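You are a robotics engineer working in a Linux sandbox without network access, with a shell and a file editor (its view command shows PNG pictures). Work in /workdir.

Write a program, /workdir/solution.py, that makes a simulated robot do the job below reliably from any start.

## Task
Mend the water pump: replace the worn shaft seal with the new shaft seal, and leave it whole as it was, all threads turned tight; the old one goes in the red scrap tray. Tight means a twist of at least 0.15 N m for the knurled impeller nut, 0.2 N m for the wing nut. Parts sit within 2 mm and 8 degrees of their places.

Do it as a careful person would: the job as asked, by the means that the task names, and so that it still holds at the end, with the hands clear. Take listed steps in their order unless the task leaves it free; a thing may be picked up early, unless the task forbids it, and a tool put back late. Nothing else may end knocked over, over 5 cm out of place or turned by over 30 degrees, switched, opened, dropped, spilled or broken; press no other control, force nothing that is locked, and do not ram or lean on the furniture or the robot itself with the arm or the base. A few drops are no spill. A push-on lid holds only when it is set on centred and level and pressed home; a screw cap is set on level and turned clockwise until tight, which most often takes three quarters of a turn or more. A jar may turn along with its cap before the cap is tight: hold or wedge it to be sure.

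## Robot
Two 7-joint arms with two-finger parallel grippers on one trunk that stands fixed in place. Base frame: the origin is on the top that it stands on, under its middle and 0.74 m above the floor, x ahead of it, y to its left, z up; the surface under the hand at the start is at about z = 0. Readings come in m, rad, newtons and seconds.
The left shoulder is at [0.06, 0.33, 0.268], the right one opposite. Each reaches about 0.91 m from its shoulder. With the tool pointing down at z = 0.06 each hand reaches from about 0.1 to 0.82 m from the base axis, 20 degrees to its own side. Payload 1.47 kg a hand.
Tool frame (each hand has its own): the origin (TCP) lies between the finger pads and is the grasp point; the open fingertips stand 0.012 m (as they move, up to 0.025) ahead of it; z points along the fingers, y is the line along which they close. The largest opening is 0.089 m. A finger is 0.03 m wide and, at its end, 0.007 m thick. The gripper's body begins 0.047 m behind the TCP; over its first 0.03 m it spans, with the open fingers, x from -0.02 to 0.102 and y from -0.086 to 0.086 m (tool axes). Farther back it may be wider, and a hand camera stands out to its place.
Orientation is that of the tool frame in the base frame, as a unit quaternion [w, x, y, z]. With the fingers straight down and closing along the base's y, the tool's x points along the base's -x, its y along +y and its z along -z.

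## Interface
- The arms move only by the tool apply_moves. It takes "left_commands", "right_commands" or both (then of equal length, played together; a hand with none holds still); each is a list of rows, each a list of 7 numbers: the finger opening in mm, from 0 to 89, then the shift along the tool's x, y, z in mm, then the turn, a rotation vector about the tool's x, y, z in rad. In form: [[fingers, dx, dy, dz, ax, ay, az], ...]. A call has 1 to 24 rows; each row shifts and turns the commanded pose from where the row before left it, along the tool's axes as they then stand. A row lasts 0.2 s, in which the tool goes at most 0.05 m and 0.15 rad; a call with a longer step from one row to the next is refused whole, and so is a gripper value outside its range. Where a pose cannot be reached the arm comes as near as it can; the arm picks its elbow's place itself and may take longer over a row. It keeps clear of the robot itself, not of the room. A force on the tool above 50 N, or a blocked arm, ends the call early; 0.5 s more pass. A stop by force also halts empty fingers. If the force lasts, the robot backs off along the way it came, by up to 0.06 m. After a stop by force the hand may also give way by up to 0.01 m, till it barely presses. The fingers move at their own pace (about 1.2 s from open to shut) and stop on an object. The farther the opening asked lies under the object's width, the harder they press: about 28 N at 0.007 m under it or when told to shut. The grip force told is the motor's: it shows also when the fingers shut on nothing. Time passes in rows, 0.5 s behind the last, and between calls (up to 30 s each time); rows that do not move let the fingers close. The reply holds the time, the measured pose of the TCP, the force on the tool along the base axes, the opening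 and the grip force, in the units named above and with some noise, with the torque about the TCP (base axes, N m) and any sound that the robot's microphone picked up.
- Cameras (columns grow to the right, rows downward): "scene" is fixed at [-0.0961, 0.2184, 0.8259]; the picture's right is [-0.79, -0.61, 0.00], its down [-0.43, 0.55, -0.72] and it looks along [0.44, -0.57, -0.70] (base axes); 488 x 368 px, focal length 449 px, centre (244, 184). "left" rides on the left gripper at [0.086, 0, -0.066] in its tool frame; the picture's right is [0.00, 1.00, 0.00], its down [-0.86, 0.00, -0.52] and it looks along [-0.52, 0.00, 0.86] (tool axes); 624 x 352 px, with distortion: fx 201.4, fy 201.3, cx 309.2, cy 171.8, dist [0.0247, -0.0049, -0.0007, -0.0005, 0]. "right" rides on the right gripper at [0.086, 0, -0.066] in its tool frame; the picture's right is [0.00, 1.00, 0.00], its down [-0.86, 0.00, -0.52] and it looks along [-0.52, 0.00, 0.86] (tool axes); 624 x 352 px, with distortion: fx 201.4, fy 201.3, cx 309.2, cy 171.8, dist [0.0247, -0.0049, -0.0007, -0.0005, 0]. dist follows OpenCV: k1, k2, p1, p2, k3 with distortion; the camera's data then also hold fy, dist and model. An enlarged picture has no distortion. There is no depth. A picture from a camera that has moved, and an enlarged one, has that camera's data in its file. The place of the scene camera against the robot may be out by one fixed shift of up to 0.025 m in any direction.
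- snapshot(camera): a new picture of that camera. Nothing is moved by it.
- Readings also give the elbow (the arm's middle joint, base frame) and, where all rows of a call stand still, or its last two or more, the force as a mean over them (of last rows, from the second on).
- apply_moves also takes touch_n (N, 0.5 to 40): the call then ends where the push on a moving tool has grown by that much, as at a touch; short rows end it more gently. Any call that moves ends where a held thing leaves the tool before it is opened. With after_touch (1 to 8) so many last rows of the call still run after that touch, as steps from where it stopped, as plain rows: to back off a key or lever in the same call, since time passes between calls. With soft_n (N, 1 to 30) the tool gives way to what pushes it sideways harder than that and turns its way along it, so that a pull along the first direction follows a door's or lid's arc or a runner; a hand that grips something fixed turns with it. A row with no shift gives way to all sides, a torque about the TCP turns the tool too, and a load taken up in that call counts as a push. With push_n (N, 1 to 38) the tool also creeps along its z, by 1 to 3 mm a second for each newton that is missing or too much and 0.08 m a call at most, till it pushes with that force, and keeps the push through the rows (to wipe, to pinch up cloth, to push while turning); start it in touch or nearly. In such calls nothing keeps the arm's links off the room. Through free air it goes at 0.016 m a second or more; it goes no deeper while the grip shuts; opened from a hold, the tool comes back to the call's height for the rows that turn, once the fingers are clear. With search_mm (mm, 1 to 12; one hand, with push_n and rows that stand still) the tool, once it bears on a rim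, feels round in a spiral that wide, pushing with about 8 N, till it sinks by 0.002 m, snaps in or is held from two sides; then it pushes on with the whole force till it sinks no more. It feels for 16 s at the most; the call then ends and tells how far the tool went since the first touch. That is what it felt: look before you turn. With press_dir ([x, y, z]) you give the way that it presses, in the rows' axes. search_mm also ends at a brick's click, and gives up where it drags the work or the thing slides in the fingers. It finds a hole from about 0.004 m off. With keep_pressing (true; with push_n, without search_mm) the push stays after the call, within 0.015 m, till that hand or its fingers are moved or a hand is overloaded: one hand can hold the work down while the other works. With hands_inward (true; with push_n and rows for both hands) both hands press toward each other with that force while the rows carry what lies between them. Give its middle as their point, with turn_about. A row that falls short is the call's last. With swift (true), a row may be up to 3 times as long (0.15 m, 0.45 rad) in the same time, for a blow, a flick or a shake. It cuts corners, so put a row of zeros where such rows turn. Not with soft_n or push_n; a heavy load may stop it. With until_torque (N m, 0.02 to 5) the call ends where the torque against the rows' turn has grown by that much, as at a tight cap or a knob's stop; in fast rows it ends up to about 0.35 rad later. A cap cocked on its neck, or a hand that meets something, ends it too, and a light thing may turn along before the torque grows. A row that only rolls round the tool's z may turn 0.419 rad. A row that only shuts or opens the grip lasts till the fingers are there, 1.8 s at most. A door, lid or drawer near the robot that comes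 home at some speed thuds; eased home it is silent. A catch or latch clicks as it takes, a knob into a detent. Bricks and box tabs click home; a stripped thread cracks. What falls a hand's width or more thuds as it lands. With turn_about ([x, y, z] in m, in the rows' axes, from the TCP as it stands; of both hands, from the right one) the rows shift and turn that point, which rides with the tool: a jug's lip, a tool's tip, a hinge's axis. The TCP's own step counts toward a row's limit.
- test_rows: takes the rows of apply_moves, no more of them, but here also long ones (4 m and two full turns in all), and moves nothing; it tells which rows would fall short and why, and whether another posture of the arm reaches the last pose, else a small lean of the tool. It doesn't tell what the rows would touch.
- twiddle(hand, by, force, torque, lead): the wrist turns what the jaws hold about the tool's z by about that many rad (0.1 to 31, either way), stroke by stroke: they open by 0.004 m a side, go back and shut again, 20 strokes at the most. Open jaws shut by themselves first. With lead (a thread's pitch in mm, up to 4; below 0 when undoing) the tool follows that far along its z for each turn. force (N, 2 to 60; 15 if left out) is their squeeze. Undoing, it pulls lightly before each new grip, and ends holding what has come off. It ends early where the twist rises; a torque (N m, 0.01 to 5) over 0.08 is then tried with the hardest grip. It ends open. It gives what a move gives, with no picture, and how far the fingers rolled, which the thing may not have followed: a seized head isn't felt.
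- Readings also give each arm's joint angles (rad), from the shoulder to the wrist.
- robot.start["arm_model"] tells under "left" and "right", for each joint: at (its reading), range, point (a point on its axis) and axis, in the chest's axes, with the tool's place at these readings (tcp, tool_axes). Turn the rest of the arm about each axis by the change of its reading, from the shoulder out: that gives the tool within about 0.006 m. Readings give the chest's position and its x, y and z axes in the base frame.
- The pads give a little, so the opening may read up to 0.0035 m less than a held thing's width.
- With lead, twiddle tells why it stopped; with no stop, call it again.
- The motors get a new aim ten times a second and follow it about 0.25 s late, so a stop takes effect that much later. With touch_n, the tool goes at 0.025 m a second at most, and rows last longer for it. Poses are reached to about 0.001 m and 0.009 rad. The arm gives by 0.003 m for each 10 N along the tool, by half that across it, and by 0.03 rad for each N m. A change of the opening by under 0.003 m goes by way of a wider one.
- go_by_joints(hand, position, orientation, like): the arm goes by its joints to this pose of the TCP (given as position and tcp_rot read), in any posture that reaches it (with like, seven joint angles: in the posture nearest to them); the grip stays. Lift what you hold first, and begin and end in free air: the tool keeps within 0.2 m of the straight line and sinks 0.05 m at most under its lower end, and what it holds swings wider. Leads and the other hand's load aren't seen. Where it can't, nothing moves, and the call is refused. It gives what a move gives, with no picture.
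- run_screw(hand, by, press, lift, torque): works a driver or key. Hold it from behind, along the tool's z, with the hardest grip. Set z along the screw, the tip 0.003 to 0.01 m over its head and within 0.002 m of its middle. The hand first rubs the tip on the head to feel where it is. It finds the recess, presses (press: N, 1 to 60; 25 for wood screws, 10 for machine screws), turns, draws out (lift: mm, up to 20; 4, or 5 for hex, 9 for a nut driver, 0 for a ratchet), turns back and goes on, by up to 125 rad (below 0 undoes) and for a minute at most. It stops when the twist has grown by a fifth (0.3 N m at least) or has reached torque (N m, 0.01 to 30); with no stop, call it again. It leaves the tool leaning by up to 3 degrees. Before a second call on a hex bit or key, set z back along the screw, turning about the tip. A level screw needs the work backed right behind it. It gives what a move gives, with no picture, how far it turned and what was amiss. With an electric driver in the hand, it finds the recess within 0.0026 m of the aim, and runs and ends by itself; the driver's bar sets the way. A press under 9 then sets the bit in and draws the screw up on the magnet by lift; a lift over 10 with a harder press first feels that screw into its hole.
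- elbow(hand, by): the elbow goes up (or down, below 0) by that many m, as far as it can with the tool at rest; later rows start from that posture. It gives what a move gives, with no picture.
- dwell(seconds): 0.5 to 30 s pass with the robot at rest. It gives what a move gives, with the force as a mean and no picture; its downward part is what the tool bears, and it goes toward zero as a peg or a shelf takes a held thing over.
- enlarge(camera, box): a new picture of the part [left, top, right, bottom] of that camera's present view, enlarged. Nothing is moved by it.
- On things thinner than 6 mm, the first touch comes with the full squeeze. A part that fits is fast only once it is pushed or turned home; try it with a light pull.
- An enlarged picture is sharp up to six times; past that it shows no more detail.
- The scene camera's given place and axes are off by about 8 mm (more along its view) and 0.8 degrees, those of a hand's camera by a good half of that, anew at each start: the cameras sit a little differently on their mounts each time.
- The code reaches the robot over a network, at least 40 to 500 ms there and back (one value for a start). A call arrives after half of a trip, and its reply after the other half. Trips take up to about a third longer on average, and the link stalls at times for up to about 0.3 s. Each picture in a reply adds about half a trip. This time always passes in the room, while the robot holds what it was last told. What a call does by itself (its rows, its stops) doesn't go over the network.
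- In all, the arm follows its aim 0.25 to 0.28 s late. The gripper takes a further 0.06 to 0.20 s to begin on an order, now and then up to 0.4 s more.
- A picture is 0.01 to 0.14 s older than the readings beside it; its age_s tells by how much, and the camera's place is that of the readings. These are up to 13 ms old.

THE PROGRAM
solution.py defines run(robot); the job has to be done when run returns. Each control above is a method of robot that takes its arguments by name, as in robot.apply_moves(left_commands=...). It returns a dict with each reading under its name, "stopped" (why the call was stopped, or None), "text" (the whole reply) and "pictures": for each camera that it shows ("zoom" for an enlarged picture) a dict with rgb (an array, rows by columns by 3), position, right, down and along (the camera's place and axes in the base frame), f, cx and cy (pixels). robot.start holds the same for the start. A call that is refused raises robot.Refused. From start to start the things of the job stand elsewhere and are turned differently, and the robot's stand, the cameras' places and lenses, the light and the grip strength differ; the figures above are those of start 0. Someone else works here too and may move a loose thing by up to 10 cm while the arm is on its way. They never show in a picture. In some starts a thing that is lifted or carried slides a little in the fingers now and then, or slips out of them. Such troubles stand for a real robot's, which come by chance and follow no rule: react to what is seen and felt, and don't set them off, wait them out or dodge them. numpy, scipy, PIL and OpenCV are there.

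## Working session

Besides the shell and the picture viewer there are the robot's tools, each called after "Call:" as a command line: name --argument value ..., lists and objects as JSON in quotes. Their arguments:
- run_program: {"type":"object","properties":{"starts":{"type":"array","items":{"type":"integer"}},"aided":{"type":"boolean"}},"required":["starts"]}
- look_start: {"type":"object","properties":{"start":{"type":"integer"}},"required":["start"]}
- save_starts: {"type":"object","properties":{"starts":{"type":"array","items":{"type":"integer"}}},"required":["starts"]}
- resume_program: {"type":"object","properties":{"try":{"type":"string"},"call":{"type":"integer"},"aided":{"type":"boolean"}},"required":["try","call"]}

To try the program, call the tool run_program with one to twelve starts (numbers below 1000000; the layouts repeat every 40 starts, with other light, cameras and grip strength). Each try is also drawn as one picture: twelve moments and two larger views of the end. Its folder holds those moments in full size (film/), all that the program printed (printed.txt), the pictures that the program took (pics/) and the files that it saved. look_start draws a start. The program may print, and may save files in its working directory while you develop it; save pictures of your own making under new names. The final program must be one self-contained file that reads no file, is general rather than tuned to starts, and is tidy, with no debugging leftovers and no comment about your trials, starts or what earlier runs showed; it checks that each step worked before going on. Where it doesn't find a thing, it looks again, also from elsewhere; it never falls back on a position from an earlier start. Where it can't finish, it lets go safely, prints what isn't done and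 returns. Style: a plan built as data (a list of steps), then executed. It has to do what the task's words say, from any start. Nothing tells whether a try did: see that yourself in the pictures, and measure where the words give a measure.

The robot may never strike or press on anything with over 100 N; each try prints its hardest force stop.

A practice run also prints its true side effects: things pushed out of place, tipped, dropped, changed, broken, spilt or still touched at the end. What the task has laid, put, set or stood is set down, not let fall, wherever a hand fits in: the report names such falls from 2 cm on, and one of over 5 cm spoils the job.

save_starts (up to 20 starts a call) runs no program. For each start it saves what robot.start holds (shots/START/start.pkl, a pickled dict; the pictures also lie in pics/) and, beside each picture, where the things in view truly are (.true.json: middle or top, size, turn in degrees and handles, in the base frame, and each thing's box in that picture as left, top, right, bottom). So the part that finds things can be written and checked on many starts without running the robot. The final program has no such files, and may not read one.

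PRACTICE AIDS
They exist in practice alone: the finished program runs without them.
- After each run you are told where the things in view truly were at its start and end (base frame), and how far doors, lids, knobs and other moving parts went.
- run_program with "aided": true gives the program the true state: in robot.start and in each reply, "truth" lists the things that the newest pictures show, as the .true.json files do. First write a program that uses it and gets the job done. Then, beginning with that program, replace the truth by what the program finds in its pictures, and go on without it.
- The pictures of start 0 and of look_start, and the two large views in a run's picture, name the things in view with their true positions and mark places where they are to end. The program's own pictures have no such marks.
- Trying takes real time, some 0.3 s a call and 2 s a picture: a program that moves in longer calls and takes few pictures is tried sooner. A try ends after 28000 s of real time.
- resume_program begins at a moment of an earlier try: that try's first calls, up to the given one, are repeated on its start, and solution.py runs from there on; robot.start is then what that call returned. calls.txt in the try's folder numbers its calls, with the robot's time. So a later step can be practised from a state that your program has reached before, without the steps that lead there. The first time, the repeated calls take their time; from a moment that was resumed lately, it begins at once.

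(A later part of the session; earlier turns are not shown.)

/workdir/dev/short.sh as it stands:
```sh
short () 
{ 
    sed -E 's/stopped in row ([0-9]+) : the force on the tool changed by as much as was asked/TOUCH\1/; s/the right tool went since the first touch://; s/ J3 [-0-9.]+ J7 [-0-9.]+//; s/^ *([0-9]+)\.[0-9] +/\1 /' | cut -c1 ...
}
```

Call:
run_program --starts '[41,44,48,51,52,101,66,67,68,72,74,76]' --aided true

```text
start 41: the program ran to its end; ended at 1429 s after 637 calls; force stops 0; side effects: pm scrap was pushed out of place; picture: runs/033_start41/film.png
truly, at the start (base frame, m): new shaft seal middle [0.303, -0.021, 0.006], turned -75.0 degrees; pump cover middle [0.203, -0.07, 0.116], turned -90.0 degrees; wing nut middle [0.203, -0.008, 0.12], turned -90.0 degrees; wing nut middle [0.203, -0.132, 0.12], turned -90.0 degrees; red scrap tray top [0.253, -0.206, 0.004], turned -2.0 degrees; leaflet middle [0.449, -0.033, 0.133], turned -95.0 degrees; scrap tray middle [0.253, -0.206, 0.016], turned -2.0 degrees; creased slot liner middle [0.287, -0.492, 0.039], turned -90.0 degrees; creased slot liner middle [0.241, -0.492, 0.039], turned -90.0 degrees; water pump body middle [0.208, -0.07, 0.06], turned -90.0 degrees; creased slot liner middle [0.287, -0.548, 0.039], turned -90.0 degrees; creased slot liner middle [0.241, -0.548, 0.039], turned -90.0 degrees; liner rack middle [0.218, -0.52, 0.015], turned -90.0 degrees
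truly, at the end (base frame, m): new shaft seal middle [0.302, -0.022, 0.006], turned -75.0 degrees; brass impeller middle [0.337, -0.328, 0.008], turned -90.0 degrees; pump cover middle [0.26, 0.215, 0.02], turned -20.0 degrees; worn shaft seal middle [0.354, 0.041, 0.012], turned -129.0 degrees; red scrap tray top [0.291, 0.012, 0.013], turned -38.0 degrees; scrap tray middle [0.291, 0.014, 0.025], turned -38.0 degrees; leaflet middle [0.455, -0.034, 0.133], turned -96.0 degrees; water pump body middle [0.207, -0.071, 0.06], turned -90.0 degrees; fuse cover middle [0.188, 0.325, 0.015], turned -90.0 degrees; three-eared end shield middle [0.297, 0.385, 0.014], turned -90.0 degrees; small wound stator middle [0.183, 0.415, 0.019], turned -90.0 degrees; ventilator frame middle [0.243, 0.57, 0.033], turned -90.0 degrees; leaflet middle [0.576, 0.57, 0.133], turned -90.0 degrees
Trouble: the second wing nut has left the fingers.
Trouble: the worn seal has left the fingers.
Trouble: the hand met something over the worn seal.
Trouble: the hand met something over the worn seal.
Trouble: the hand met something over the worn seal.
Trouble: the hand met something over the worn seal.
Trouble: the hand met something over the worn seal.
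Not done: put the worn seal in the red tray; fit the new seal; fit the impeller; screw the knurled nut on tight; fit the cover; screw the first wing nut on tight; screw the second wing nut on tight; take the hand clear.

start 44: the program ran to its end; ended at 1326 s after 709 calls; force stops 0; side effects: none; picture: runs/033_start44/film.png
truly, at the start (base frame, m): new shaft seal middle [0.205, -0.165, 0.006], turned 145.0 degrees; pump cover middle [0.203, -0.07, 0.116], turned -90.0 degrees; wing nut middle [0.203, -0.008, 0.12], turned -90.0 degrees; wing nut middle [0.203, -0.132, 0.12], turned -90.0 degrees; red scrap tray top [0.265, -0.259, 0.004], turned -103.0 degrees; creased slot liner middle [0.287, -0.492, 0.039], turned -90.0 degrees; creased slot liner middle [0.287, -0.548, 0.039], turned -90.0 degrees; creased slot liner middle [0.241, -0.492, 0.039], turned -90.0 degrees; creased slot liner middle [0.241, -0.548, 0.039], turned -90.0 degrees; leaflet middle [0.51, -0.16, 0.133], turned -97.0 degrees; creased slot liner middle [0.195, -0.492, 0.039], turned -90.0 degrees; leaflet middle [0.562, -0.705, 0.133], turned -90.0 degrees; creased slot liner middle [0.195, -0.548, 0.039], turned -90.0 degrees; liner rack middle [0.218, -0.52, 0.015], turned -90.0 degrees; water pump body middle [0.208, -0.07, 0.06], turned -90.0 degrees; large bare stator middle [0.318, -0.705, 0.033], turned -90.0 degrees
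truly, at the end (base frame, m): new shaft seal middle [0.203, -0.07, 0.082], turned 84.0 degrees; brass impeller middle [0.203, -0.07, 0.096], turned 94.0 degrees; pump cover middle [0.203, -0.07, 0.116], turned -90.0 degrees; knurled impeller nut middle [0.203, -0.07, 0.11], turned 62.0 degrees; wing nut middle [0.203, -0.008, 0.12], turned -88.0 degrees; wing nut middle [0.203, -0.132, 0.12], turned -95.0 degrees; worn shaft seal middle [0.268, -0.259, 0.01], turned -102.0 degrees; red scrap tray top [0.265, -0.259, 0.004], turned -103.0 degrees; water pump body middle [0.208, -0.07, 0.06], turned -90.0 degrees; seal card middle [0.163, -0.24, 0.002], turned -90.0 degrees; scrap tray middle [0.265, -0.259, 0.016], turned -103.0 degrees; leaflet middle [0.51, -0.16, 0.133], turned -97.0 degrees; three-eared end shield middle [0.297, 0.385, 0.014], turned -90.0 degrees; small wound stator middle [0.183, 0.415, 0.019], turned -90.0 degrees; ventilator frame middle [0.243, 0.57, 0.033], turned -90.0 degrees; leaflet middle [0.577, 0.57, 0.133], turned -90.0 degrees
Trouble: the knurled nut has left the fingers.
Trouble: the new seal has left the fingers.
Trouble: the fingers did not get the impeller.
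Trouble: the second wing nut has left the fingers.
The new seal is in, the pump is closed and tight, and the worn seal lies in the red tray.

start 48: the program ran to its end; ended at 1272 s after 637 calls; force stops 0; side effects: none; picture: runs/033_start48/film.png
truly, at the start (base frame, m): new shaft seal middle [0.293, -0.129, 0.006], turned -166.0 degrees; pump cover middle [0.203, -0.07, 0.116], turned -90.0 degrees; wing nut middle [0.203, -0.008, 0.12], turned -90.0 degrees; wing nut middle [0.203, -0.132, 0.12], turned -90.0 degrees; red scrap tray top [0.278, -0.27, 0.004], turned -90.0 degrees; leaflet middle [0.473, -0.004, 0.133], turned -101.0 degrees; water pump body middle [0.208, -0.07, 0.06], turned -90.0 degrees; creased slot liner middle [0.287, -0.492, 0.039], turned -90.0 degrees; creased slot liner middle [0.241, -0.492, 0.039], turned -90.0 degrees; creased slot liner middle [0.287, -0.548, 0.039], turned -90.0 degrees; creased slot liner middle [0.241, -0.548, 0.039], turned -90.0 degrees; creased slot liner middle [0.195, -0.492, 0.039], turned -90.0 degrees; scrap tray middle [0.278, -0.27, 0.016], turned -90.0 degrees; creased slot liner middle [0.195, -0.548, 0.039], turned -90.0 degrees; creased slot liner middle [0.149, -0.492, 0.039], turned -90.0 degrees
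truly, at the end (base frame, m): new shaft seal middle [0.293, -0.129, 0.006], turned -166.0 degrees; brass impeller middle [0.308, 0.11, 0.033], turned -146.0 degrees; pump cover middle [0.285, 0.159, 0.02], turned -25.0 degrees; knurled impeller nut middle [0.232, 0.068, 0.006], turned -49.0 degrees; wing nut middle [0.176, 0.071, 0.01], turned -146.0 degrees; worn shaft seal middle [0.203, -0.07, 0.082], turned -90.0 degrees; red scrap tray top [0.278, -0.27, 0.004], turned -90.0 degrees; leaflet middle [0.473, -0.004, 0.133], turned -101.0 degrees; water pump body middle [0.207, -0.07, 0.06], turned -90.0 degrees; three-eared end shield middle [0.297, 0.385, 0.014], turned -90.0 degrees; leaflet middle [0.577, 0.57, 0.133], turned -90.0 degrees
Trouble: the impeller has left the fingers.
Trouble: there is no room to take the impeller.
Trouble: the impeller is not to be seen.
Trouble: there is no room to take the impeller.
Trouble: the impeller is not to be seen.
Trouble: the impeller is not to be seen.
Not done: take off the impeller; put the worn seal in the red tray; fit the new seal; fit the impeller; screw the knurled nut on tight; fit the cover; screw the first wing nut on tight; screw the second wing nut on tight; take the hand clear.

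start 51: the program ran to its end; ended at 1343 s after 728 calls; force stops 0; side effects: none; picture: runs/033_start51/film.png
truly, at the start (base frame, m): new shaft seal middle [0.122, -0.127, 0.006], turned -159.0 degrees; pump cover middle [0.203, -0.07, 0.116], turned -90.0 degrees; wing nut middle [0.203, -0.008, 0.12], turned -90.0 degrees; wing nut middle [0.203, -0.132, 0.12], turned -90.0 degrees; red scrap tray top [0.247, -0.231, 0.004], turned -90.0 degrees; leaflet middle [0.516, -0.15, 0.133], turned -79.0 degrees; creased slot liner middle [0.287, -0.548, 0.039], turned -90.0 degrees; creased slot liner middle [0.287, -0.492, 0.039], turned -90.0 degrees; creased slot liner middle [0.241, -0.548, 0.039], turned -90.0 degrees; creased slot liner middle [0.241, -0.492, 0.039], turned -90.0 degrees; water pump body middle [0.208, -0.07, 0.06], turned -90.0 degrees; liner rack middle [0.218, -0.52, 0.015], turned -90.0 degrees; large bare stator middle [0.318, -0.705, 0.033], turned -90.0 degrees; leaflet middle [0.562, -0.705, 0.133], turned -90.0 degrees; scrap tray middle [0.247, -0.231, 0.016], turned -90.0 degrees; seal card middle [0.163, -0.24, 0.002], turned -90.0 degrees
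truly, at the end (base frame, m): brass impeller middle [0.202, -0.072, 0.096], turned -86.0 degrees; pump cover middle [0.202, -0.072, 0.116], turned -89.0 degrees; knurled impeller nut middle [0.202, -0.072, 0.11], turned 122.0 degrees; wing nut middle [0.2, -0.01, 0.12], turned -85.0 degrees; wing nut middle [0.203, -0.134, 0.12], turned 82.0 degrees; worn shaft seal middle [0.248, -0.229, 0.01], turned -153.0 degrees; red scrap tray top [0.247, -0.231, 0.004], turned -90.0 degrees; water pump body middle [0.206, -0.072, 0.06], turned -89.0 degrees; scrap tray middle [0.247, -0.231, 0.016], turned -90.0 degrees; seal card middle [0.163, -0.24, 0.002], turned -90.0 degrees; leaflet middle [0.516, -0.15, 0.133], turned -79.0 degrees; three-eared end shield middle [0.297, 0.385, 0.014], turned -90.0 degrees; leaflet middle [0.576, 0.57, 0.133], turned -90.0 degrees; creased slot liner middle [0.195, -0.492, 0.039], turned -90.0 degrees; creased slot liner middle [0.241, -0.492, 0.039], turned -90.0 degrees; creased slot liner middle [0.149, -0.492, 0.039], turned -90.0 degrees
Trouble: the second wing nut has left the fingers.
Trouble: the second wing nut has left the fingers.
Trouble: stopped in row 9 (right hand): the held thing left the tool; the commanded pose is now the measured one.
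Trouble: the worn seal sticks.
Trouble: stopped in row 5 (right hand): the held thing left the tool; the commanded pose is now the measured one.
Trouble: the first wing nut has left the fingers.
The new seal is in, the pump is closed and tight, and the worn seal lies in the red tray.

start 52: the program ran to its end; ended at 1287 s after 611 calls; force stops 0; side effects: none; picture: runs/033_start52/film.png
truly, at the start (base frame, m): new shaft seal middle [0.164, -0.19, 0.006], turned -80.0 degrees; brass impeller middle [0.253, -0.12, 0.096], turned -90.0 degrees; pump cover middle [0.253, -0.12, 0.116], turned -90.0 degrees; knurled impeller nut middle [0.253, -0.12, 0.11], turned -90.0 degrees; wing nut middle [0.253, -0.058, 0.12], turned -90.0 degrees; wing nut middle [0.253, -0.182, 0.12], turned -90.0 degrees; red scrap tray top [0.328, -0.32, 0.004], turned -90.0 degrees; leaflet middle [0.582, -0.043, 0.133], turned -96.0 degrees; water pump body middle [0.258, -0.12, 0.06], turned -90.0 degrees; creased slot liner middle [0.291, -0.542, 0.039], turned -90.0 degrees; creased slot liner middle [0.337, -0.542, 0.039], turned -90.0 degrees; creased slot liner middle [0.245, -0.542, 0.039], turned -90.0 degrees; creased slot liner middle [0.199, -0.542, 0.039], turned -90.0 degrees; creased slot liner middle [0.291, -0.598, 0.039], turned -90.0 degrees; scrap tray middle [0.328, -0.32, 0.016], turned -90.0 degrees; creased slot liner middle [0.337, -0.598, 0.039], turned -90.0 degrees
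truly, at the end (base frame, m): brass impeller middle [0.253, -0.12, 0.096], turned 38.0 degrees; pump cover middle [0.404, 0.114, 0.02], turned -35.0 degrees; knurled impeller nut middle [0.464, -0.167, 0.011], turned 84.0 degrees; wing nut middle [0.368, -0.027, 0.01], turned 4.0 degrees; worn shaft seal middle [0.331, -0.321, 0.01], turned -90.0 degrees; red scrap tray top [0.328, -0.32, 0.004], turned -90.0 degrees; leaflet middle [0.582, -0.043, 0.133], turned -95.0 degrees; water pump body middle [0.258, -0.12, 0.06], turned -90.0 degrees; scrap tray middle [0.328, -0.32, 0.016], turned -90.0 degrees; seal card middle [0.213, -0.29, 0.002], turned -90.0 degrees; ventilator frame middle [0.293, 0.52, 0.033], turned -90.0 degrees; small wound stator middle [0.233, 0.365, 0.019], turned -90.0 degrees; three-eared end shield middle [0.347, 0.335, 0.014], turned -90.0 degrees; creased slot liner middle [0.337, -0.542, 0.039], turned -90.0 degrees
Trouble: stopped in row 1 (right hand): the held thing left the tool; the commanded pose is now the measured one.
Trouble: the knurled nut has left the fingers.
Trouble: the impeller has left the fingers.
Trouble: the new seal has left the fingers.
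Trouble: stopped in row 13 (right hand): the held thing left the tool; the commanded pose is now the measured one.
Trouble: the fingers did not get the knurled nut.
Trouble: the fingers did not get the knurled nut.
Trouble: there is no room to take the knurled nut.
Trouble: there is no room to take the knurled nut.
Trouble: there is no room to take the knurled nut.
Not done: screw the knurled nut on tight; fit the cover; screw the first wing nut on tight; screw the second wing nut on tight; take the hand clear.

start 101: the program ran to its end; ended at 1101 s after 556 calls; force stops 0; side effects: none; picture: runs/033_start101/film.png
truly, at the start (base frame, m): new shaft seal middle [0.288, -0.2, 0.006], turned -22.0 degrees; pump cover middle [0.253, -0.12, 0.116], turned -90.0 degrees; wing nut middle [0.253, -0.058, 0.12], turned -90.0 degrees; wing nut middle [0.253, -0.182, 0.12], turned -90.0 degrees; red scrap tray top [0.308, -0.285, 0.004], turned 13.0 degrees; leaflet middle [0.555, 0.018, 0.133], turned -86.0 degrees; water pump body middle [0.258, -0.12, 0.06], turned -90.0 degrees; creased slot liner middle [0.337, -0.542, 0.039], turned -90.0 degrees; creased slot liner middle [0.291, -0.542, 0.039], turned -90.0 degrees; creased slot liner middle [0.337, -0.598, 0.039], turned -90.0 degrees; creased slot liner middle [0.291, -0.598, 0.039], turned -90.0 degrees; liner rack middle [0.268, -0.57, 0.015], turned -90.0 degrees; scrap tray middle [0.308, -0.285, 0.016], turned 13.0 degrees
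truly, at the end (base frame, m): new shaft seal middle [0.288, -0.2, 0.006], turned -22.0 degrees; brass impeller middle [0.256, -0.111, 0.118], turned -88.0 degrees; pump cover middle [0.161, 0.1, 0.02], turned -13.0 degrees; wing nut middle [0.342, 0.084, 0.007], turned 0.0 degrees; worn shaft seal middle [0.253, -0.12, 0.082], turned -90.0 degrees; red scrap tray top [0.308, -0.285, 0.004], turned 13.0 degrees; scrap tray middle [0.308, -0.285, 0.016], turned 13.0 degrees; seal card middle [0.213, -0.29, 0.002], turned -90.0 degrees; water pump body middle [0.258, -0.12, 0.06], turned -90.0 degrees; creased slot liner middle [0.337, -0.542, 0.039], turned -90.0 degrees; creased slot liner middle [0.291, -0.542, 0.039], turned -90.0 degrees; creased slot liner middle [0.337, -0.598, 0.039], turned -90.0 degrees; creased slot liner middle [0.291, -0.598, 0.039], turned -90.0 degrees; liner rack middle [0.268, -0.57, 0.015], turned -90.0 degrees; creased slot liner middle [0.245, -0.598, 0.039], turned -90.0 degrees; ventilator frame middle [0.293, 0.52, 0.033], turned -90.0 degrees
Trouble: stopped in row 7 (right hand): the held thing left the tool; the commanded pose is now the measured one.
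Trouble: the impeller has left the fingers.
Trouble: there is no room to take the impeller.
Trouble: there is no room to take the impeller.
Trouble: there is no room to take the impeller.
Trouble: the impeller is not to be seen.
Trouble: the impeller is not to be seen.
Not done: take off the impeller; put the worn seal in the red tray; fit the new seal; fit the impeller; screw the knurled nut on tight; fit the cover; screw the first wing nut on tight; screw the second wing nut on tight; take the hand clear.

start 66: the program ran to its end; ended at 1244 s after 678 calls; force stops 0; side effects: none; picture: runs/033_start66/film.png
truly, at the start (base frame, m): new shaft seal middle [0.171, -0.175, 0.006], turned -107.0 degrees; pump cover middle [0.203, -0.07, 0.116], turned -90.0 degrees; knurled impeller nut middle [0.203, -0.07, 0.11], turned -90.0 degrees; wing nut middle [0.203, -0.008, 0.12], turned -90.0 degrees; wing nut middle [0.203, -0.132, 0.12], turned -90.0 degrees; red scrap tray top [0.278, -0.27, 0.004], turned -90.0 degrees; leaflet middle [0.545, 0.004, 0.133], turned -87.0 degrees; creased slot liner middle [0.195, -0.548, 0.039], turned -90.0 degrees; creased slot liner middle [0.149, -0.548, 0.039], turned -90.0 degrees; large bare stator middle [0.318, -0.705, 0.033], turned -90.0 degrees; creased slot liner middle [0.241, -0.548, 0.039], turned -90.0 degrees; water pump body middle [0.208, -0.07, 0.06], turned -90.0 degrees; creased slot liner middle [0.287, -0.548, 0.039], turned -90.0 degrees; creased slot liner middle [0.195, -0.492, 0.039], turned -90.0 degrees; creased slot liner middle [0.149, -0.492, 0.039], turned -90.0 degrees; creased slot liner middle [0.241, -0.492, 0.039], turned -90.0 degrees
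truly, at the end (base frame, m): pump cover middle [0.203, -0.07, 0.116], turned -90.0 degrees; knurled impeller nut middle [0.203, -0.07, 0.11], turned 105.0 degrees; wing nut middle [0.271, -0.189, 0.006], turned 66.0 degrees; wing nut middle [0.326, 0.052, 0.01], turned -136.0 degrees; worn shaft seal middle [0.279, -0.272, 0.01], turned -90.0 degrees; red scrap tray top [0.278, -0.27, 0.004], turned -90.0 degrees; fuse cover middle [0.188, 0.325, 0.015], turned -90.0 degrees; three-eared end shield middle [0.29, 0.409, 0.014], turned -98.0 degrees; small wound stator middle [0.183, 0.415, 0.019], turned -90.0 degrees; water pump body middle [0.208, -0.07, 0.06], turned -90.0 degrees; leaflet middle [0.545, 0.004, 0.133], turned -87.0 degrees; ventilator frame middle [0.243, 0.57, 0.033], turned -90.0 degrees; leaflet middle [0.576, 0.57, 0.133], turned -90.0 degrees
Trouble: the first wing nut has left the fingers.
Trouble: the fingers did not get the new seal.
Trouble: the new seal has left the fingers.
Trouble: the first wing nut has left the fingers.
Trouble: the fingers did not get the first wing nut.
Trouble: the fingers did not get the first wing nut.
Trouble: stopped in row 7 (right hand): the held thing left the tool; the commanded pose is now the measured one.
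Trouble: stopped in row 2 (right hand): the held thing left the tool; the commanded pose is now the measured one.
Trouble: there is no room to take the first wing nut.
Not done: screw the first wing nut on tight; screw the second wing nut on tight; take the hand clear.

start 67: the program ran to its end; ended at 2969 s after 1227 calls; force stops 0; side effects: none; picture: runs/033_start67/film.png
truly, at the start (base frame, m): new shaft seal middle [0.231, 0.018, 0.006], turned -101.0 degrees; pump cover middle [0.203, -0.07, 0.116], turned -90.0 degrees; knurled impeller nut middle [0.203, -0.07, 0.11], turned -90.0 degrees; wing nut middle [0.203, -0.008, 0.12], turned -90.0 degrees; wing nut middle [0.203, -0.132, 0.12], turned -90.0 degrees; red scrap tray top [0.27, -0.231, 0.004], turned 68.0 degrees; leaflet middle [0.504, -0.007, 0.133], turned -104.0 degrees; water pump body middle [0.208, -0.07, 0.06], turned -90.0 degrees; scrap tray middle [0.27, -0.231, 0.016], turned 68.0 degrees; seal card middle [0.163, -0.24, 0.002], turned -90.0 degrees
truly, at the end (base frame, m): new shaft seal middle [0.321, 0.163, 0.006], turned -116.0 degrees; brass impeller middle [0.342, 0.15, 0.017], turned -95.0 degrees; pump cover middle [0.192, 0.157, 0.02], turned -15.0 degrees; knurled impeller nut middle [0.216, 0.06, 0.006], turned 38.0 degrees; wing nut middle [0.3, 0.055, 0.01], turned -162.0 degrees; wing nut middle [0.229, 0.02, 0.006], turned -152.0 degrees; worn shaft seal middle [0.27, -0.231, 0.01], turned -112.0 degrees; red scrap tray top [0.27, -0.231, 0.004], turned 68.0 degrees; water pump body middle [0.207, -0.07, 0.06], turned -90.0 degrees; scrap tray middle [0.27, -0.231, 0.016], turned 68.0 degrees; seal card middle [0.163, -0.24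, 0.002], turned -90.0 degrees; leaflet middle [0.504, -0.007, 0.133], turned -104.0 degrees; creased slot liner middle [0.241, -0.492, 0.039], turned -90.0 degrees; creased slot liner middle [0.195, -0.492, 0.039], turned -90.0 degrees; three-eared end shield middle [0.297, 0.385, 0.014], turned -90.0 degrees; creased slot liner middle [0.149, -0.492, 0.039], turned -90.0 degrees
Trouble: the second wing nut has left the fingers.
Trouble: the impeller has left the fingers.
Trouble: the new seal is not to be seen.
Trouble: the new seal is not to be seen.
Trouble: the new seal is not to be seen.
Trouble: the new seal is not to be seen.
Trouble: the new seal is not to be seen.
Trouble: the new seal is not to be seen.
Not done: fit the new seal; fit the impeller; screw the knurled nut on tight; fit the cover; screw the first wing nut on tight; screw the second wing nut on tight; take the hand clear.

start 68: the program ran to its end; ended at 1354 s after 692 calls; force stops 0; side effects: none; picture: runs/033_start68/film.png
truly, at the start (base frame, m): new shaft seal middle [0.253, -0.161, 0.006], turned -126.0 degrees; pump cover middle [0.203, -0.07, 0.116], turned -90.0 degrees; knurled impeller nut middle [0.203, -0.07, 0.11], turned -90.0 degrees; wing nut middle [0.203, -0.008, 0.12], turned -90.0 degrees; wing nut middle [0.203, -0.132, 0.12], turned -90.0 degrees; red scrap tray top [0.278, -0.27, 0.004], turned -90.0 degrees; creased slot liner middle [0.287, -0.492, 0.039], turned -90.0 degrees; creased slot liner middle [0.287, -0.548, 0.039], turned -90.0 degrees; creased slot liner middle [0.241, -0.492, 0.039], turned -90.0 degrees; creased slot liner middle [0.241, -0.548, 0.039], turned -90.0 degrees; leaflet middle [0.489, 0.002, 0.133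], turned -89.0 degrees; liner rack middle [0.218, -0.52, 0.015], turned -90.0 degrees; leaflet middle [0.562, -0.705, 0.133], turned -90.0 degrees; large bare stator middle [0.318, -0.705, 0.033], turned -90.0 degrees; scrap tray middle [0.278, -0.27, 0.016], turned -90.0 degrees; water pump body middle [0.208, -0.07, 0.06], turned -90.0 degrees
truly, at the end (base frame, m): new shaft seal middle [0.203, -0.07, 0.082], turned -41.0 degrees; brass impeller middle [0.203, -0.07, 0.096], turned -6.0 degrees; pump cover middle [0.203, -0.07, 0.116], turned -90.0 degrees; knurled impeller nut middle [0.203, -0.07, 0.11], turned 107.0 degrees; wing nut middle [0.203, -0.008, 0.12], turned 94.0 degrees; wing nut middle [0.203, -0.132, 0.12], turned -95.0 degrees; worn shaft seal middle [0.28, -0.267, 0.01], turned -90.0 degrees; red scrap tray top [0.278, -0.27, 0.004], turned -90.0 degrees; water pump body middle [0.207, -0.07, 0.06], turned -90.0 degrees; seal card middle [0.163, -0.24, 0.002], turned -90.0 degrees; scrap tray middle [0.278, -0.27, 0.016], turned -90.0 degrees; leaflet middle [0.489, 0.002, 0.133], turned -89.0 degrees; three-eared end shield middle [0.297, 0.385, 0.014], turned -90.0 degrees; leaflet middle [0.576, 0.57, 0.133], turned -90.0 degrees; ventilator frame middle [0.243, 0.57, 0.033], turned -90.0 degrees; creased slot liner middle [0.195, -0.492, 0.039], turned -90.0 degrees
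Trouble: the new seal has left the fingers.
Trouble: the impeller has left the fingers.
Trouble: the first wing nut has left the fingers.
The new seal is in, the pump is closed and tight, and the worn seal lies in the red tray.

start 72: the program ran to its end; ended at 636 s after 352 calls; force stops 0; side effects: none; picture: runs/033_start72/film.png
truly, at the start (base frame, m): new shaft seal middle [0.153, -0.2, 0.006], turned -61.0 degrees; pump cover middle [0.253, -0.17, 0.116], turned -90.0 degrees; knurled impeller nut middle [0.253, -0.17, 0.11], turned -90.0 degrees; wing nut middle [0.253, -0.108, 0.12], turned -90.0 degrees; wing nut middle [0.253, -0.232, 0.12], turned -90.0 degrees; red scrap tray top [0.313, -0.374, 0.004], turned 29.0 degrees; leaflet middle [0.558, -0.184, 0.133], turned -99.0 degrees; water pump body middle [0.258, -0.17, 0.06], turned -90.0 degrees; creased slot liner middle [0.337, -0.592, 0.039], turned -90.0 degrees; scrap tray middle [0.313, -0.374, 0.016], turned 29.0 degrees; creased slot liner middle [0.291, -0.592, 0.039], turned -90.0 degrees; creased slot liner middle [0.337, -0.648, 0.039], turned -90.0 degrees; creased slot liner middle [0.245, -0.592, 0.039], turned -90.0 degrees; creased slot liner middle [0.291, -0.648, 0.039], turned -90.0 degrees; creased slot liner middle [0.245, -0.648, 0.039], turned -90.0 degrees; liner rack middle [0.268, -0.62, 0.015], turned -90.0 degrees
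truly, at the end (base frame, m): new shaft seal middle [0.253, -0.17, 0.082], turned -60.0 degrees; brass impeller middle [0.094, -0.069, 0.008], turned 33.0 degrees; pump cover middle [0.141, 0.124, 0.02], turned -10.0 degrees; knurled impeller nut middle [0.281, -0.036, 0.006], turned -13.0 degrees; wing nut middle [0.344, 0.048, 0.01], turned -170.0 degrees; wing nut middle [0.338, -0.063, 0.01], turned 47.0 degrees; red scrap tray top [0.313, -0.374, 0.004], turned 29.0 degrees; water pump body middle [0.257, -0.17, 0.06], turned -90.0 degrees; seal card middle [0.213, -0.34, 0.002], turned -90.0 degrees; fuse cover middle [0.238, 0.225, 0.015], turned -90.0 degrees; scrap tray middle [0.313, -0.374, 0.016], turned 29.0 degrees; small wound stator middle [0.233, 0.315, 0.019], turned -90.0 degrees; ventilator frame middle [0.293, 0.47, 0.033], turned -90.0 degrees; three-eared end shield middle [0.347, 0.285, 0.014], turned -90.0 degrees; leaflet middle [0.627, 0.47, 0.133], turned -90.0 degrees
Trouble: the impeller has left the fingers.
Trouble: the hand met something over the impeller.
Trouble: the hand met something over the impeller.
Trouble: the hand met something over the impeller.
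Trouble: the hand met something over the impeller.
Trouble: the hand met something over the impeller.
Trouble: the hand met something over the impeller.
Not done: fit the impeller; screw the knurled nut on tight; fit the cover; screw the first wing nut on tight; screw the second wing nut on tight; take the hand clear.

start 74: the program ran to its end; ended at 1425 s after 772 calls; force stops 0; side effects: none; picture: runs/033_start74/film.png
truly, at the start (base frame, m): new shaft seal middle [0.115, -0.236, 0.006], turned -117.0 degrees; brass impeller middle [0.203, -0.07, 0.096], turned -90.0 degrees; pump cover middle [0.203, -0.07, 0.116], turned -90.0 degrees; knurled impeller nut middle [0.203, -0.07, 0.11], turned -90.0 degrees; wing nut middle [0.203, -0.008, 0.12], turned -90.0 degrees; wing nut middle [0.203, -0.132, 0.12], turned -90.0 degrees; red scrap tray top [0.278, -0.27, 0.004], turned -90.0 degrees; creased slot liner middle [0.287, -0.492, 0.039], turned -90.0 degrees; creased slot liner middle [0.287, -0.548, 0.039], turned -90.0 degrees; creased slot liner middle [0.241, -0.492, 0.039], turned -90.0 degrees; leaflet middle [0.516, -0.055, 0.133], turned -82.0 degrees; creased slot liner middle [0.241, -0.548, 0.039], turned -90.0 degrees; water pump body middle [0.208, -0.07, 0.06], turned -90.0 degrees; creased slot liner middle [0.195, -0.492, 0.039], turned -90.0 degrees; leaflet middle [0.562, -0.705, 0.133], turned -90.0 degrees; creased slot liner middle [0.195, -0.548, 0.039], turned -90.0 degrees
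truly, at the end (base frame, m): brass impeller middle [0.203, -0.07, 0.096], turned -84.0 degrees; pump cover middle [0.203, -0.07, 0.116], turned -89.0 degrees; knurled impeller nut middle [0.203, -0.07, 0.11], turned -36.0 degrees; wing nut middle [0.203, -0.008, 0.12], turned -86.0 degrees; wing nut middle [0.203, -0.132, 0.12], turned -98.0 degrees; worn shaft seal middle [0.28, -0.268, 0.01], turned -90.0 degrees; red scrap tray top [0.278, -0.27, 0.004], turned -90.0 degrees; water pump body middle [0.207, -0.07, 0.06], turned -90.0 degrees; seal card middle [0.162, -0.238, 0.002], turned -90.0 degrees; scrap tray middle [0.278, -0.27, 0.016], turned -90.0 degrees; leaflet middle [0.516, -0.055, 0.133], turned -82.0 degrees; three-eared end shield middle [0.297, 0.385, 0.014], turned -90.0 degrees; leaflet middle [0.577, 0.57, 0.133], turned -90.0 degrees; small wound stator middle [0.183, 0.415, 0.019], turned -90.0 degrees; ventilator frame middle [0.243, 0.57, 0.033], turned -90.0 degrees; creased slot liner middle [0.195, -0.492, 0.039], turned -90.0 degrees
Trouble: the knurled nut has left the fingers.
Trouble: the new seal does not get to its place.
Trouble: the new seal has left the fingers.
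Trouble: the knurled nut has left the fingers.
Trouble: the second wing nut has left the fingers.
Trouble: stopped in row 1 (right hand): the held thing left the tool; the commanded pose is now the measured one.
The new seal is in, the pump is closed and tight, and the worn seal lies in the red tray.

start 76: the program ran to its end; ended at 782 s after 497 calls; force stops 0; side effects: none; picture: runs/033_start76/film.png
truly, at the start (base frame, m): new shaft seal middle [0.297, -0.1, 0.006], turned -80.0 degrees; pump cover middle [0.203, -0.07, 0.116], turned -90.0 degrees; knurled impeller nut middle [0.203, -0.07, 0.11], turned -90.0 degrees; wing nut middle [0.203, -0.008, 0.12], turned -90.0 degrees; wing nut middle [0.203, -0.132, 0.12], turned -90.0 degrees; red scrap tray top [0.259, -0.211, 0.004], turned -93.0 degrees; leaflet middle [0.468, 0.037, 0.133], turned -85.0 degrees; scrap tray middle [0.259, -0.211, 0.016], turned -93.0 degrees; creased slot liner middle [0.287, -0.492, 0.039], turned -90.0 degrees; water pump body middle [0.208, -0.07, 0.06], turned -90.0 degrees; creased slot liner middle [0.241, -0.492, 0.039], turned -90.0 degrees; creased slot liner middle [0.195, -0.492, 0.039], turned -90.0 degrees; creased slot liner middle [0.287, -0.548, 0.039], turned -90.0 degrees; seal card middle [0.163, -0.24, 0.002], turned -90.0 degrees; creased slot liner middle [0.241, -0.548, 0.039], turned -90.0 degrees; creased slot liner middle [0.195, -0.548, 0.039], turned -90.0 degrees
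truly, at the end (base frame, m): new shaft seal middle [0.203, -0.07, 0.082], turned -76.0 degrees; brass impeller middle [0.087, -0.041, 0.008], turned -120.0 degrees; pump cover middle [0.224, 0.2, 0.02], turned -17.0 degrees; knurled impeller nut middle [0.123, 0.116, 0.006], turned 18.0 degrees; wing nut middle [0.179, 0.065, 0.01], turned -161.0 degrees; wing nut middle [0.248, 0.074, 0.01], turned -155.0 degrees; worn shaft seal middle [0.261, -0.209, 0.01], turned -93.0 degrees; red scrap tray top [0.259, -0.211, 0.004], turned -93.0 degrees; water pump body middle [0.207, -0.07, 0.06], turned -90.0 degrees; seal card middle [0.163, -0.24, 0.002], turned -90.0 degrees; scrap tray middle [0.259, -0.211, 0.016], turned -93.0 degrees; leaflet middle [0.468, 0.037, 0.133], turned -85.0 degrees; three-eared end shield middle [0.297, 0.385, 0.014], turned -90.0 degrees; leaflet middle [0.576, 0.57, 0.133], turned -90.0 degrees; ventilator frame middle [0.243, 0.57, 0.033], turned -90.0 degrees; small wound stator middle [0.183, 0.415, 0.019], turned -90.0 degrees
Trouble: the knurled nut has left the fingers.
Trouble: the new seal has left the fingers.
Trouble: the impeller has left the fingers.
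Trouble: the hand met something over the impeller.
Trouble: the hand met something over the impeller.
Trouble: the hand met something over the impeller.
Trouble: the hand met something over the impeller.
Trouble: the impeller does not get to its place.
Not done: fit the impeller; screw the knurled nut on tight; fit the cover; screw the first wing nut on tight; screw the second wing nut on tight; take the hand clear.
```

```bash
cd /workdir; . dev/short.sh
cat >> dev/short.sh <<'E'
story () { grep -E "INJECT|TROUBLE|< closer|lying|< search|> close_on|< hold|> set_down|> follow|< spot" runs/$1/log.txt | sed -E 's/ tint.*pic/ pic/; s/ dict$//; s/near \[[^]]*\] //; s/\.[0-9]([],])/\1/g' | awk -v a=$2 -v b=$3 '$1>=a && $1<=b' | short ${4:-170}; }
E
. dev/short.sh; grep -h INJECT runs/033_start41/log.txt; story 033_start41 480 1000 | head -60
```

```text
 287.0     INJECT second wing nut off [28.9, 53.7, 181.5]
 485.0      INJECT worn seal off [23.0, -58.6, 170.1]
482 < hold [-0, 0, 27] gap 24.8
485 INJECT worn seal off [23, -58, 170]
490 !! TROUBLE the worn seal has left the fingers
494 > follow worn seal
496 < spot worn seal False [231, -167, 0] yaw 20.2   pic 26
496 < spot worn seal False [231, -167, 0] yaw 20.2 TRUE [233, -152, 13] foot -4 yaw -2.0 tilt 90  pic 27
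501 < spot worn seal False [231, -167, 0] yaw 20.2   pic 29
507 < spot worn seal False [231, -167, 0] yaw 20.2   pic 31
507 < spot worn seal False [231, -167, 0] yaw 20.2 TRUE [233, -152, 13] foot -4 yaw -2.0 tilt 90  pic 32
507 lying ([232, -151, 13]) TRUE [233, -152, 13] foot -4 yaw -2.0 tilt 90 pic 32
539 < closer 0.65 [234, -151, 18] tilt 100 TRUE [233, -152, 13] foot -4 yaw -2.0 tilt 90 pic 35
539 < search fallen [234, -157, 17] axis [55, 984, 168] rise 0.000
549 > close_on worn seal S([250, -157, 41] y-18 t0)
560 < hold [-14, 0, 23] gap 14.6
563 > set_down S([260, 77, 29] y119 t32) table
579 < spot worn seal False [270, 57, 0] yaw 137.3 TRUE [265, 52, 12] foot -2 yaw 120.0 tilt 90  pic 36
584 < spot worn seal False [270, 57, 0] yaw 137.3   pic 38
594 lying ([263, 50, 11]) TRUE [265, 52, 12] foot -2 yaw 120.0 tilt 90 pic 40
625 < closer 0.63 [263, 50, 12] tilt 82 TRUE [265, 52, 12] foot -2 yaw 120.0 tilt 90 pic 43
625 < search fallen [268, 53, 12] axis [-884, -445, 137] rise 0.000
634 > close_on worn seal S([264, 51, 38] y192 t20)
639 !! TROUBLE the hand met something over the worn seal
643 > follow worn seal
648 < spot worn seal False [268, 53, 12] yaw 116.0   pic 45
659 lying ([264, 50, 11]) TRUE [265, 52, 12] foot -2 yaw 120.0 tilt 90 pic 47
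692 < closer 0.52 [263, 50, 12] tilt 82 TRUE [265, 52, 12] foot -2 yaw 120.0 tilt 90 pic 50
692 < search fallen [268, 53, 12] axis [-882, -451, 131] rise 0.000
700 > close_on worn seal S([263, 50, 33] y27 t0)
702 !! TROUBLE the hand met something over the worn seal
706 > follow worn seal
708 < spot worn seal False [268, 53, 12] yaw 111.9   pic 52
719 lying ([264, 51, 11]) TRUE [265, 52, 12] foot -2 yaw 120.0 tilt 90 pic 54
756 < closer 0.44 [263, 50, 11] tilt 83 TRUE [265, 52, 12] foot -2 yaw 120.0 tilt 90 pic 57
763 < spot worn seal False [268, 53, 12] yaw 111.9   pic 59
767 < spot worn seal False [268, 53, 12] yaw 111.9   pic 61
774 < spot worn seal False [268, 53, 12] yaw 111.9   pic 63
774 lying ([346, 104, 11],[335, 127, 11],[321, 154, 10])  pic 63
817 < closer 0.15 [349, 106, 20] tilt 100  pic 66
839 < closer 0.14 [341, 121, 19] tilt 79  pic 69
855 lying ([265, 51, 10]) TRUE [265, 52, 12] foot -2 yaw 120.0 tilt 90 pic 72
885 < closer 0.43 [263, 50, 13] tilt 96 TRUE [265, 52, 12] foot -2 yaw 120.0 tilt 90 pic 75
891 < spot worn seal False [268, 53, 12] yaw 111.9   pic 77
891 < spot worn seal False [268, 53, 12] yaw 111.9   pic 78
896 < spot worn seal False [268, 53, 12] yaw 111.9   pic 80
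902 < spot worn seal False [268, 53, 12] yaw 111.9   pic 82
902 < spot worn seal False [268, 53, 12] yaw 111.9   pic 83
902 lying ()  pic 83
935 lying ()  pic 86
935 < search fallen [268, 53, 12] axis [-867, -484, 115] rise 0.000
959 > close_on worn seal S([267, 53, 37] y29 t-12)
963 !! TROUBLE the hand met something over the worn seal
967 > follow worn seal
970 < spot worn seal False [268, 53, 12] yaw 106.4   pic 88
980 lying ([264, 50, 9]) TRUE [265, 52, 12] foot -2 yaw 120.0 tilt 90 pic 90
```

```bash
cd /workdir; . dev/short.sh; st () { story "$@" | grep -v "spot.*False.*[0-9] *pic [0-9]*$"; }; for r in 48 101 72 76; do echo "=== $r"; t=$(grep "INJECT impeller" runs/033_start$r/log.txt | awk '{print int($1)}'); st 033_start$r $t $((t+260)) | head -18; done
```

```text
=== 48
417 > set_down S([300, 43, 32] y57 t0) table
417 INJECT impeller off [34, 44, 161]
423 !! TROUBLE the impeller has left the fingers
426 > follow impeller
438 lying ([308, 111, 32])  pic 27
459 < closer 0.40 [308, 110, 34] tilt 89 TRUE [308, 110, 33] foot -1 yaw -146.0 tilt 90 pic 30
475 lying ([308, 109, 32]) TRUE [308, 110, 33] foot -1 yaw -146.0 tilt 90 pic 33
495 < closer 0.41 [308, 110, 33] tilt 90 TRUE [308, 110, 33] foot -1 yaw -146.0 tilt 90 pic 36
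511 lying ([309, 109, 32]) TRUE [308, 110, 33] foot -1 yaw -146.0 tilt 90 pic 39
533 < closer 0.40 [307, 110, 33] tilt 90 TRUE [308, 110, 33] foot -1 yaw -146.0 tilt 90 pic 42
550 lying ()  pic 49
565 lying ()  pic 55
591 lying ()  pic 58
591 < search fallen [303, 116, 33] axis [569, -822, -0] rise 0.000
591 !! TROUBLE there is no room to take the impeller
613 > follow impeller
627 lying ([309, 108, 31]) TRUE [308, 110, 33] foot -1 yaw -146.0 tilt 90 pic 61
646 < closer 0.33 [307, 110, 33] tilt 90 TRUE [308, 110, 33] foot -1 yaw -146.0 tilt 90 pic 64
=== 101
402 > set_down S([300, 168, 33] y64 t0) table
402 INJECT impeller off [0, -0, 162]
406 !! TROUBLE the impeller has left the fingers
410 > follow impeller
420 lying ([254, -113, 110],[254, -112, 113]) TRUE [256, -111, 118] foot 100 yaw -88.0 tilt 15 pic 30
458 < closer 0.64 [254, -112, 109] tilt 167 TRUE [256, -111, 118] foot 100 yaw -88.0 tilt 15 pic 33
458 < search fallen [255, -111, 117] axis [-124, -192, -973] rise 0.000
458 !! TROUBLE there is no room to take the impeller
463 > follow impeller
475 lying ([255, -113, 108],[254, -113, 111]) TRUE [256, -111, 118] foot 100 yaw -88.0 tilt 15 pic 39
508 < closer 0.51 [254, -114, 106] tilt 164 TRUE [256, -111, 118] foot 100 yaw -88.0 tilt 15 pic 42
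508 < search fallen [255, -112, 114] axis [-98, -256, -961] rise 0.000
508 !! TROUBLE there is no room to take the impeller
513 > follow impeller
525 lying ([255, -113, 108],[255, -110, 96]) TRUE [256, -111, 118] foot 100 yaw -88.0 tilt 15 pic 48
561 < closer 0.41 [254, -113, 107] tilt 167 TRUE [256, -111, 118] foot 100 yaw -88.0 tilt 15 pic 51
577 < closer 0.42 [254, -113, 108] tilt 165 TRUE [256, -111, 118] foot 100 yaw -88.0 tilt 15 pic 54
592 lying () TRUE [256, -111, 118] foot 100 yaw -88.0 tilt 15 pic 57
=== 72
443 > set_down S([139, -32, 33] y75 t0) table
443 INJECT impeller off [-31, 60, 162]
449 !! TROUBLE the impeller has left the fingers
453 > follow impeller
454 < spot impeller True [94, -69, 0] yaw 45.0 TRUE [94, -69, 8] foot 0 yaw 33.0 tilt 180 pic 24
454 < search table [94, -69, 0] axis [0, 0, 1000] rise 0.000
454 > follow worn seal
458 < spot worn seal True [253, -170, 76] yaw 0.0 TRUE [253, -170, 82] foot 76 yaw -90.0 tilt 0 pic 25
458 > close_on worn seal S([252, -169, 103] y0 t0)
465 < hold [0, -0, 27] gap 24.6
471 > set_down S([314, -373, 31] y-61 t0) tray
482 < spot worn seal True [316, -373, 4] yaw -61.1 TRUE [316, -374, 10] foot 4 yaw -152.0 tilt 0 pic 27
482 > follow new seal
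490 < spot new seal True [153, -199, 0] yaw 0.0 TRUE [153, -200, 6] foot 0 yaw -61.0 tilt 0 pic 28
490 > close_on new seal S([142, -196, 30] y-17 t-44)
497 < hold [-14, -0, 29] gap 24.7
500 > set_down S([166, -60, 30] y24 t-44) table
514 < spot new seal True [176, -56, 0] yaw 41.0 TRUE [177, -57, 6] foot 0 yaw -19.0 tilt 0 pic 29
=== 76
680 INJECT impeller on [-49, 9, 200]
685 !! TROUBLE the impeller has left the fingers
689 > follow impeller
691 < spot impeller True [87, -45, 0] yaw 5.6 TRUE [87, -46, 8] foot 0 yaw -120.0 tilt 180 pic 61
691 < search table [87, -45, 0] axis [0, 0, 1000] rise 0.000
697 < spot impeller True [86, -45, 0] yaw 5.6 TRUE [87, -46, 8] foot 0 yaw -120.0 tilt 180 pic 62
697 > close_on impeller S([83, -47, 35] y199 t-12)
701 !! TROUBLE the hand met something over the impeller
705 > follow impeller
710 < spot impeller True [87, -45, 0] yaw 5.6 TRUE [87, -46, 8] foot 0 yaw -120.0 tilt 180 pic 63
710 > close_on impeller S([87, -45, 35] y85 t-12)
714 !! TROUBLE the hand met something over the impeller
717 > follow impeller
721 < spot impeller True [87, -45, 0] yaw 5.6 TRUE [87, -45, 8] foot 0 yaw -120.0 tilt 180 pic 64
721 > close_on impeller S([87, -45, 35] y42 t13)
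726 !! TROUBLE the hand met something over the impeller
729 > follow impeller
732 < spot impeller True [87, -45, 0] yaw 5.6 TRUE [87, -46, 8] foot 0 yaw -120.0 tilt 180 pic 65
```

```bash
cd /workdir; . dev/short.sh; st () { story "$@" | grep -v "spot.*False.*[0-9] *pic [0-9]*$" | grep -v "lying\|> follow"; }; echo == 52; grep INJECT runs/033_start52/log.txt; st 033_start52 760 1200 150| head -32; echo == 66;  grep INJECT runs/033_start66/log.txt; st 033_start66 900 1300 150| head -36
```

```text
== 52
 461.7     INJECT knurled nut off [61.1, -50.3, 164.6]
 490.7     INJECT impeller off [-8.1, 76.7, 161.5]
 609.9      INJECT new seal on [-42.3, 15.8, 200.0]
771 < spot new seal True [253, -120, 76] yaw -360.4 TRUE [253, -120, 82] foot 76 yaw -170.0 tilt 0 pic 54
779 < spot impeller True [198, 115, 0] yaw 36.5 TRUE [198, 115, 8] foot 0 yaw 74.0 tilt 0 pic 55
779 > close_on impeller S([198, 115, 33] y73 t0)
787 < hold [0, -0, 33] gap 21.9
822 < spot impeller True [253, -120, 88] yaw 0.2 TRUE [253, -120, 96] foot 88 yaw 38.0 tilt 0 pic 58
829 < spot knurled nut True [334, -190, 0] yaw 130.0 TRUE [334, -190, 6] foot 0 yaw -1.0 tilt 0 pic 59
829 > close_on knurled nut S([334, -190, 28] y-30 t0)
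838 < hold [-0, -0, 27] gap 21.8
847 !! TROUBLE stopped in row 13 (right hand): the held thing left the tool; the commanded pose is now the measured one
903 < closer 0.58 [312, -145, 59] tilt 110 TRUE [464, -167, 11] foot -3 yaw 84.0 tilt 90 pic 72
903 < search fallen [312, -151, 57] axis [-31, 939, 341] rise 0.000
910 > close_on knurled nut S([318, -166, 78] y107 t-12)
918 !! TROUBLE the fingers did not get the knurled nut
975 < closer 0.46 [311, -145, 60] tilt 109 TRUE [464, -167, 11] foot -3 yaw 84.0 tilt 90 pic 84
975 < search fallen [311, -151, 58] axis [-1, 948, 317] rise 0.000
981 > close_on knurled nut S([318, -157, 83] y120 t0)
989 !! TROUBLE the fingers did not get the knurled nut
1045 < closer 0.37 [311, -146, 58] tilt 70 TRUE [464, -167, 11] foot -3 yaw 84.0 tilt 90 pic 96
1062 < closer 0.55 [308, -99, 64] tilt 103 TRUE [464, -167, 11] foot -3 yaw 84.0 tilt 90 pic 99
1062 < search fallen [308, -104, 65] axis [17, 975, -221] rise 0.000
1062 !! TROUBLE there is no room to take the knurled nut
1120 < closer 0.43 [308, -98, 65] tilt 104 TRUE [464, -167, 11] foot -3 yaw 84.0 tilt 90 pic 111
1138 < closer 0.38 [312, -146, 60] tilt 109 TRUE [464, -167, 11] foot -3 yaw 84.0 tilt 90 pic 114
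== 66
 155.1     INJECT first wing nut off [21.9, 76.7, 168.1]
 565.2      INJECT new seal on [-42.1, 27.4, 200.0]
 877.5      INJECT first wing nut on [47.4, -15.9, 200.0]
903 < spot first wing nut True [204, -8, 116] yaw 113.8 TRUE [326, 52, 10] foot 0 yaw -136.0 tilt 0 pic 69
903 < search loose [204, -8, 116] axis [0, 0, 1000] rise 0.006
973 < closer 0.26 [200, -65, 141] tilt 84 TRUE [271, -189, 6] foot -15 yaw 66.0 tilt 115 pic 86
1026 < closer 0.22 [267, -51, 69] tilt 83 TRUE [326, 52, 10] foot 0 yaw -136.0 tilt 0 pic 92
1048 < closer 0.51 [449, 64, 55] tilt 30 TRUE [326, 52, 10] foot 0 yaw -136.0 tilt 0 pic 95
1048 < search fallen [450, 59, 46] axis [-133, 489, 862] rise 0.000
1061 > close_on first wing nut S([429, 65, 69] y0 t-60)
1068 !! TROUBLE the fingers did not get the first wing nut
1123 < closer 0.22 [472, 58, 106] tilt 156 TRUE [326, 52, 10] foot 0 yaw -136.0 tilt 0 pic 101
1143 < closer 0.22 [464, 141, 91] tilt 156 TRUE [326, 52, 10] foot 0 yaw -136.0 tilt 0 pic 104
1151 < spot first wing nut True [330, 344, 0] yaw 84.7 TRUE [326, 52, 10] foot 0 yaw -136.0 tilt 0 pic 106
1151 < search table [330, 344, 0] axis [-133, 489, 862] rise 0.000
1159 > close_on first wing nut S([335, 335, 38] y-60 t26)
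1165 !! TROUBLE the fingers did not get the first wing nut
1175 < spot first wing nut True [323, 345, 0] yaw 76.1 TRUE [326, 52, 10] foot 0 yaw -136.0 tilt 0 pic 108
1175 < search table [323, 345, 0] axis [0, 0, 1000] rise 0.000
1184 > close_on first wing nut S([327, 330, 34] y105 t-44)
1191 < hold [-12, 0, 35] gap 14.4
1193 !! TROUBLE stopped in row 7 (right hand): the held thing left the tool; the commanded pose is now the measured one
1203 < spot first wing nut True [319, 355, 0] yaw 73.8 TRUE [326, 52, 10] foot 0 yaw -136.0 tilt 0 pic 110
1203 < search table [319, 355, 0] axis [0, 0, 1000] rise 0.000
1211 > close_on first wing nut S([330, 336, 32] y-60 t26)
1218 !! TROUBLE stopped in row 2 (right hand): the held thing left the tool; the commanded pose is now the measured one
1239 < spot first wing nut True [254, 416, 0] yaw 146.5 TRUE [326, 52, 10] foot 0 yaw -136.0 tilt 0 pic 116
1239 < search table [254, 416, 0] axis [0, 0, 1000] rise 0.000
1239 !! TROUBLE there is no room to take the first wing nut
```

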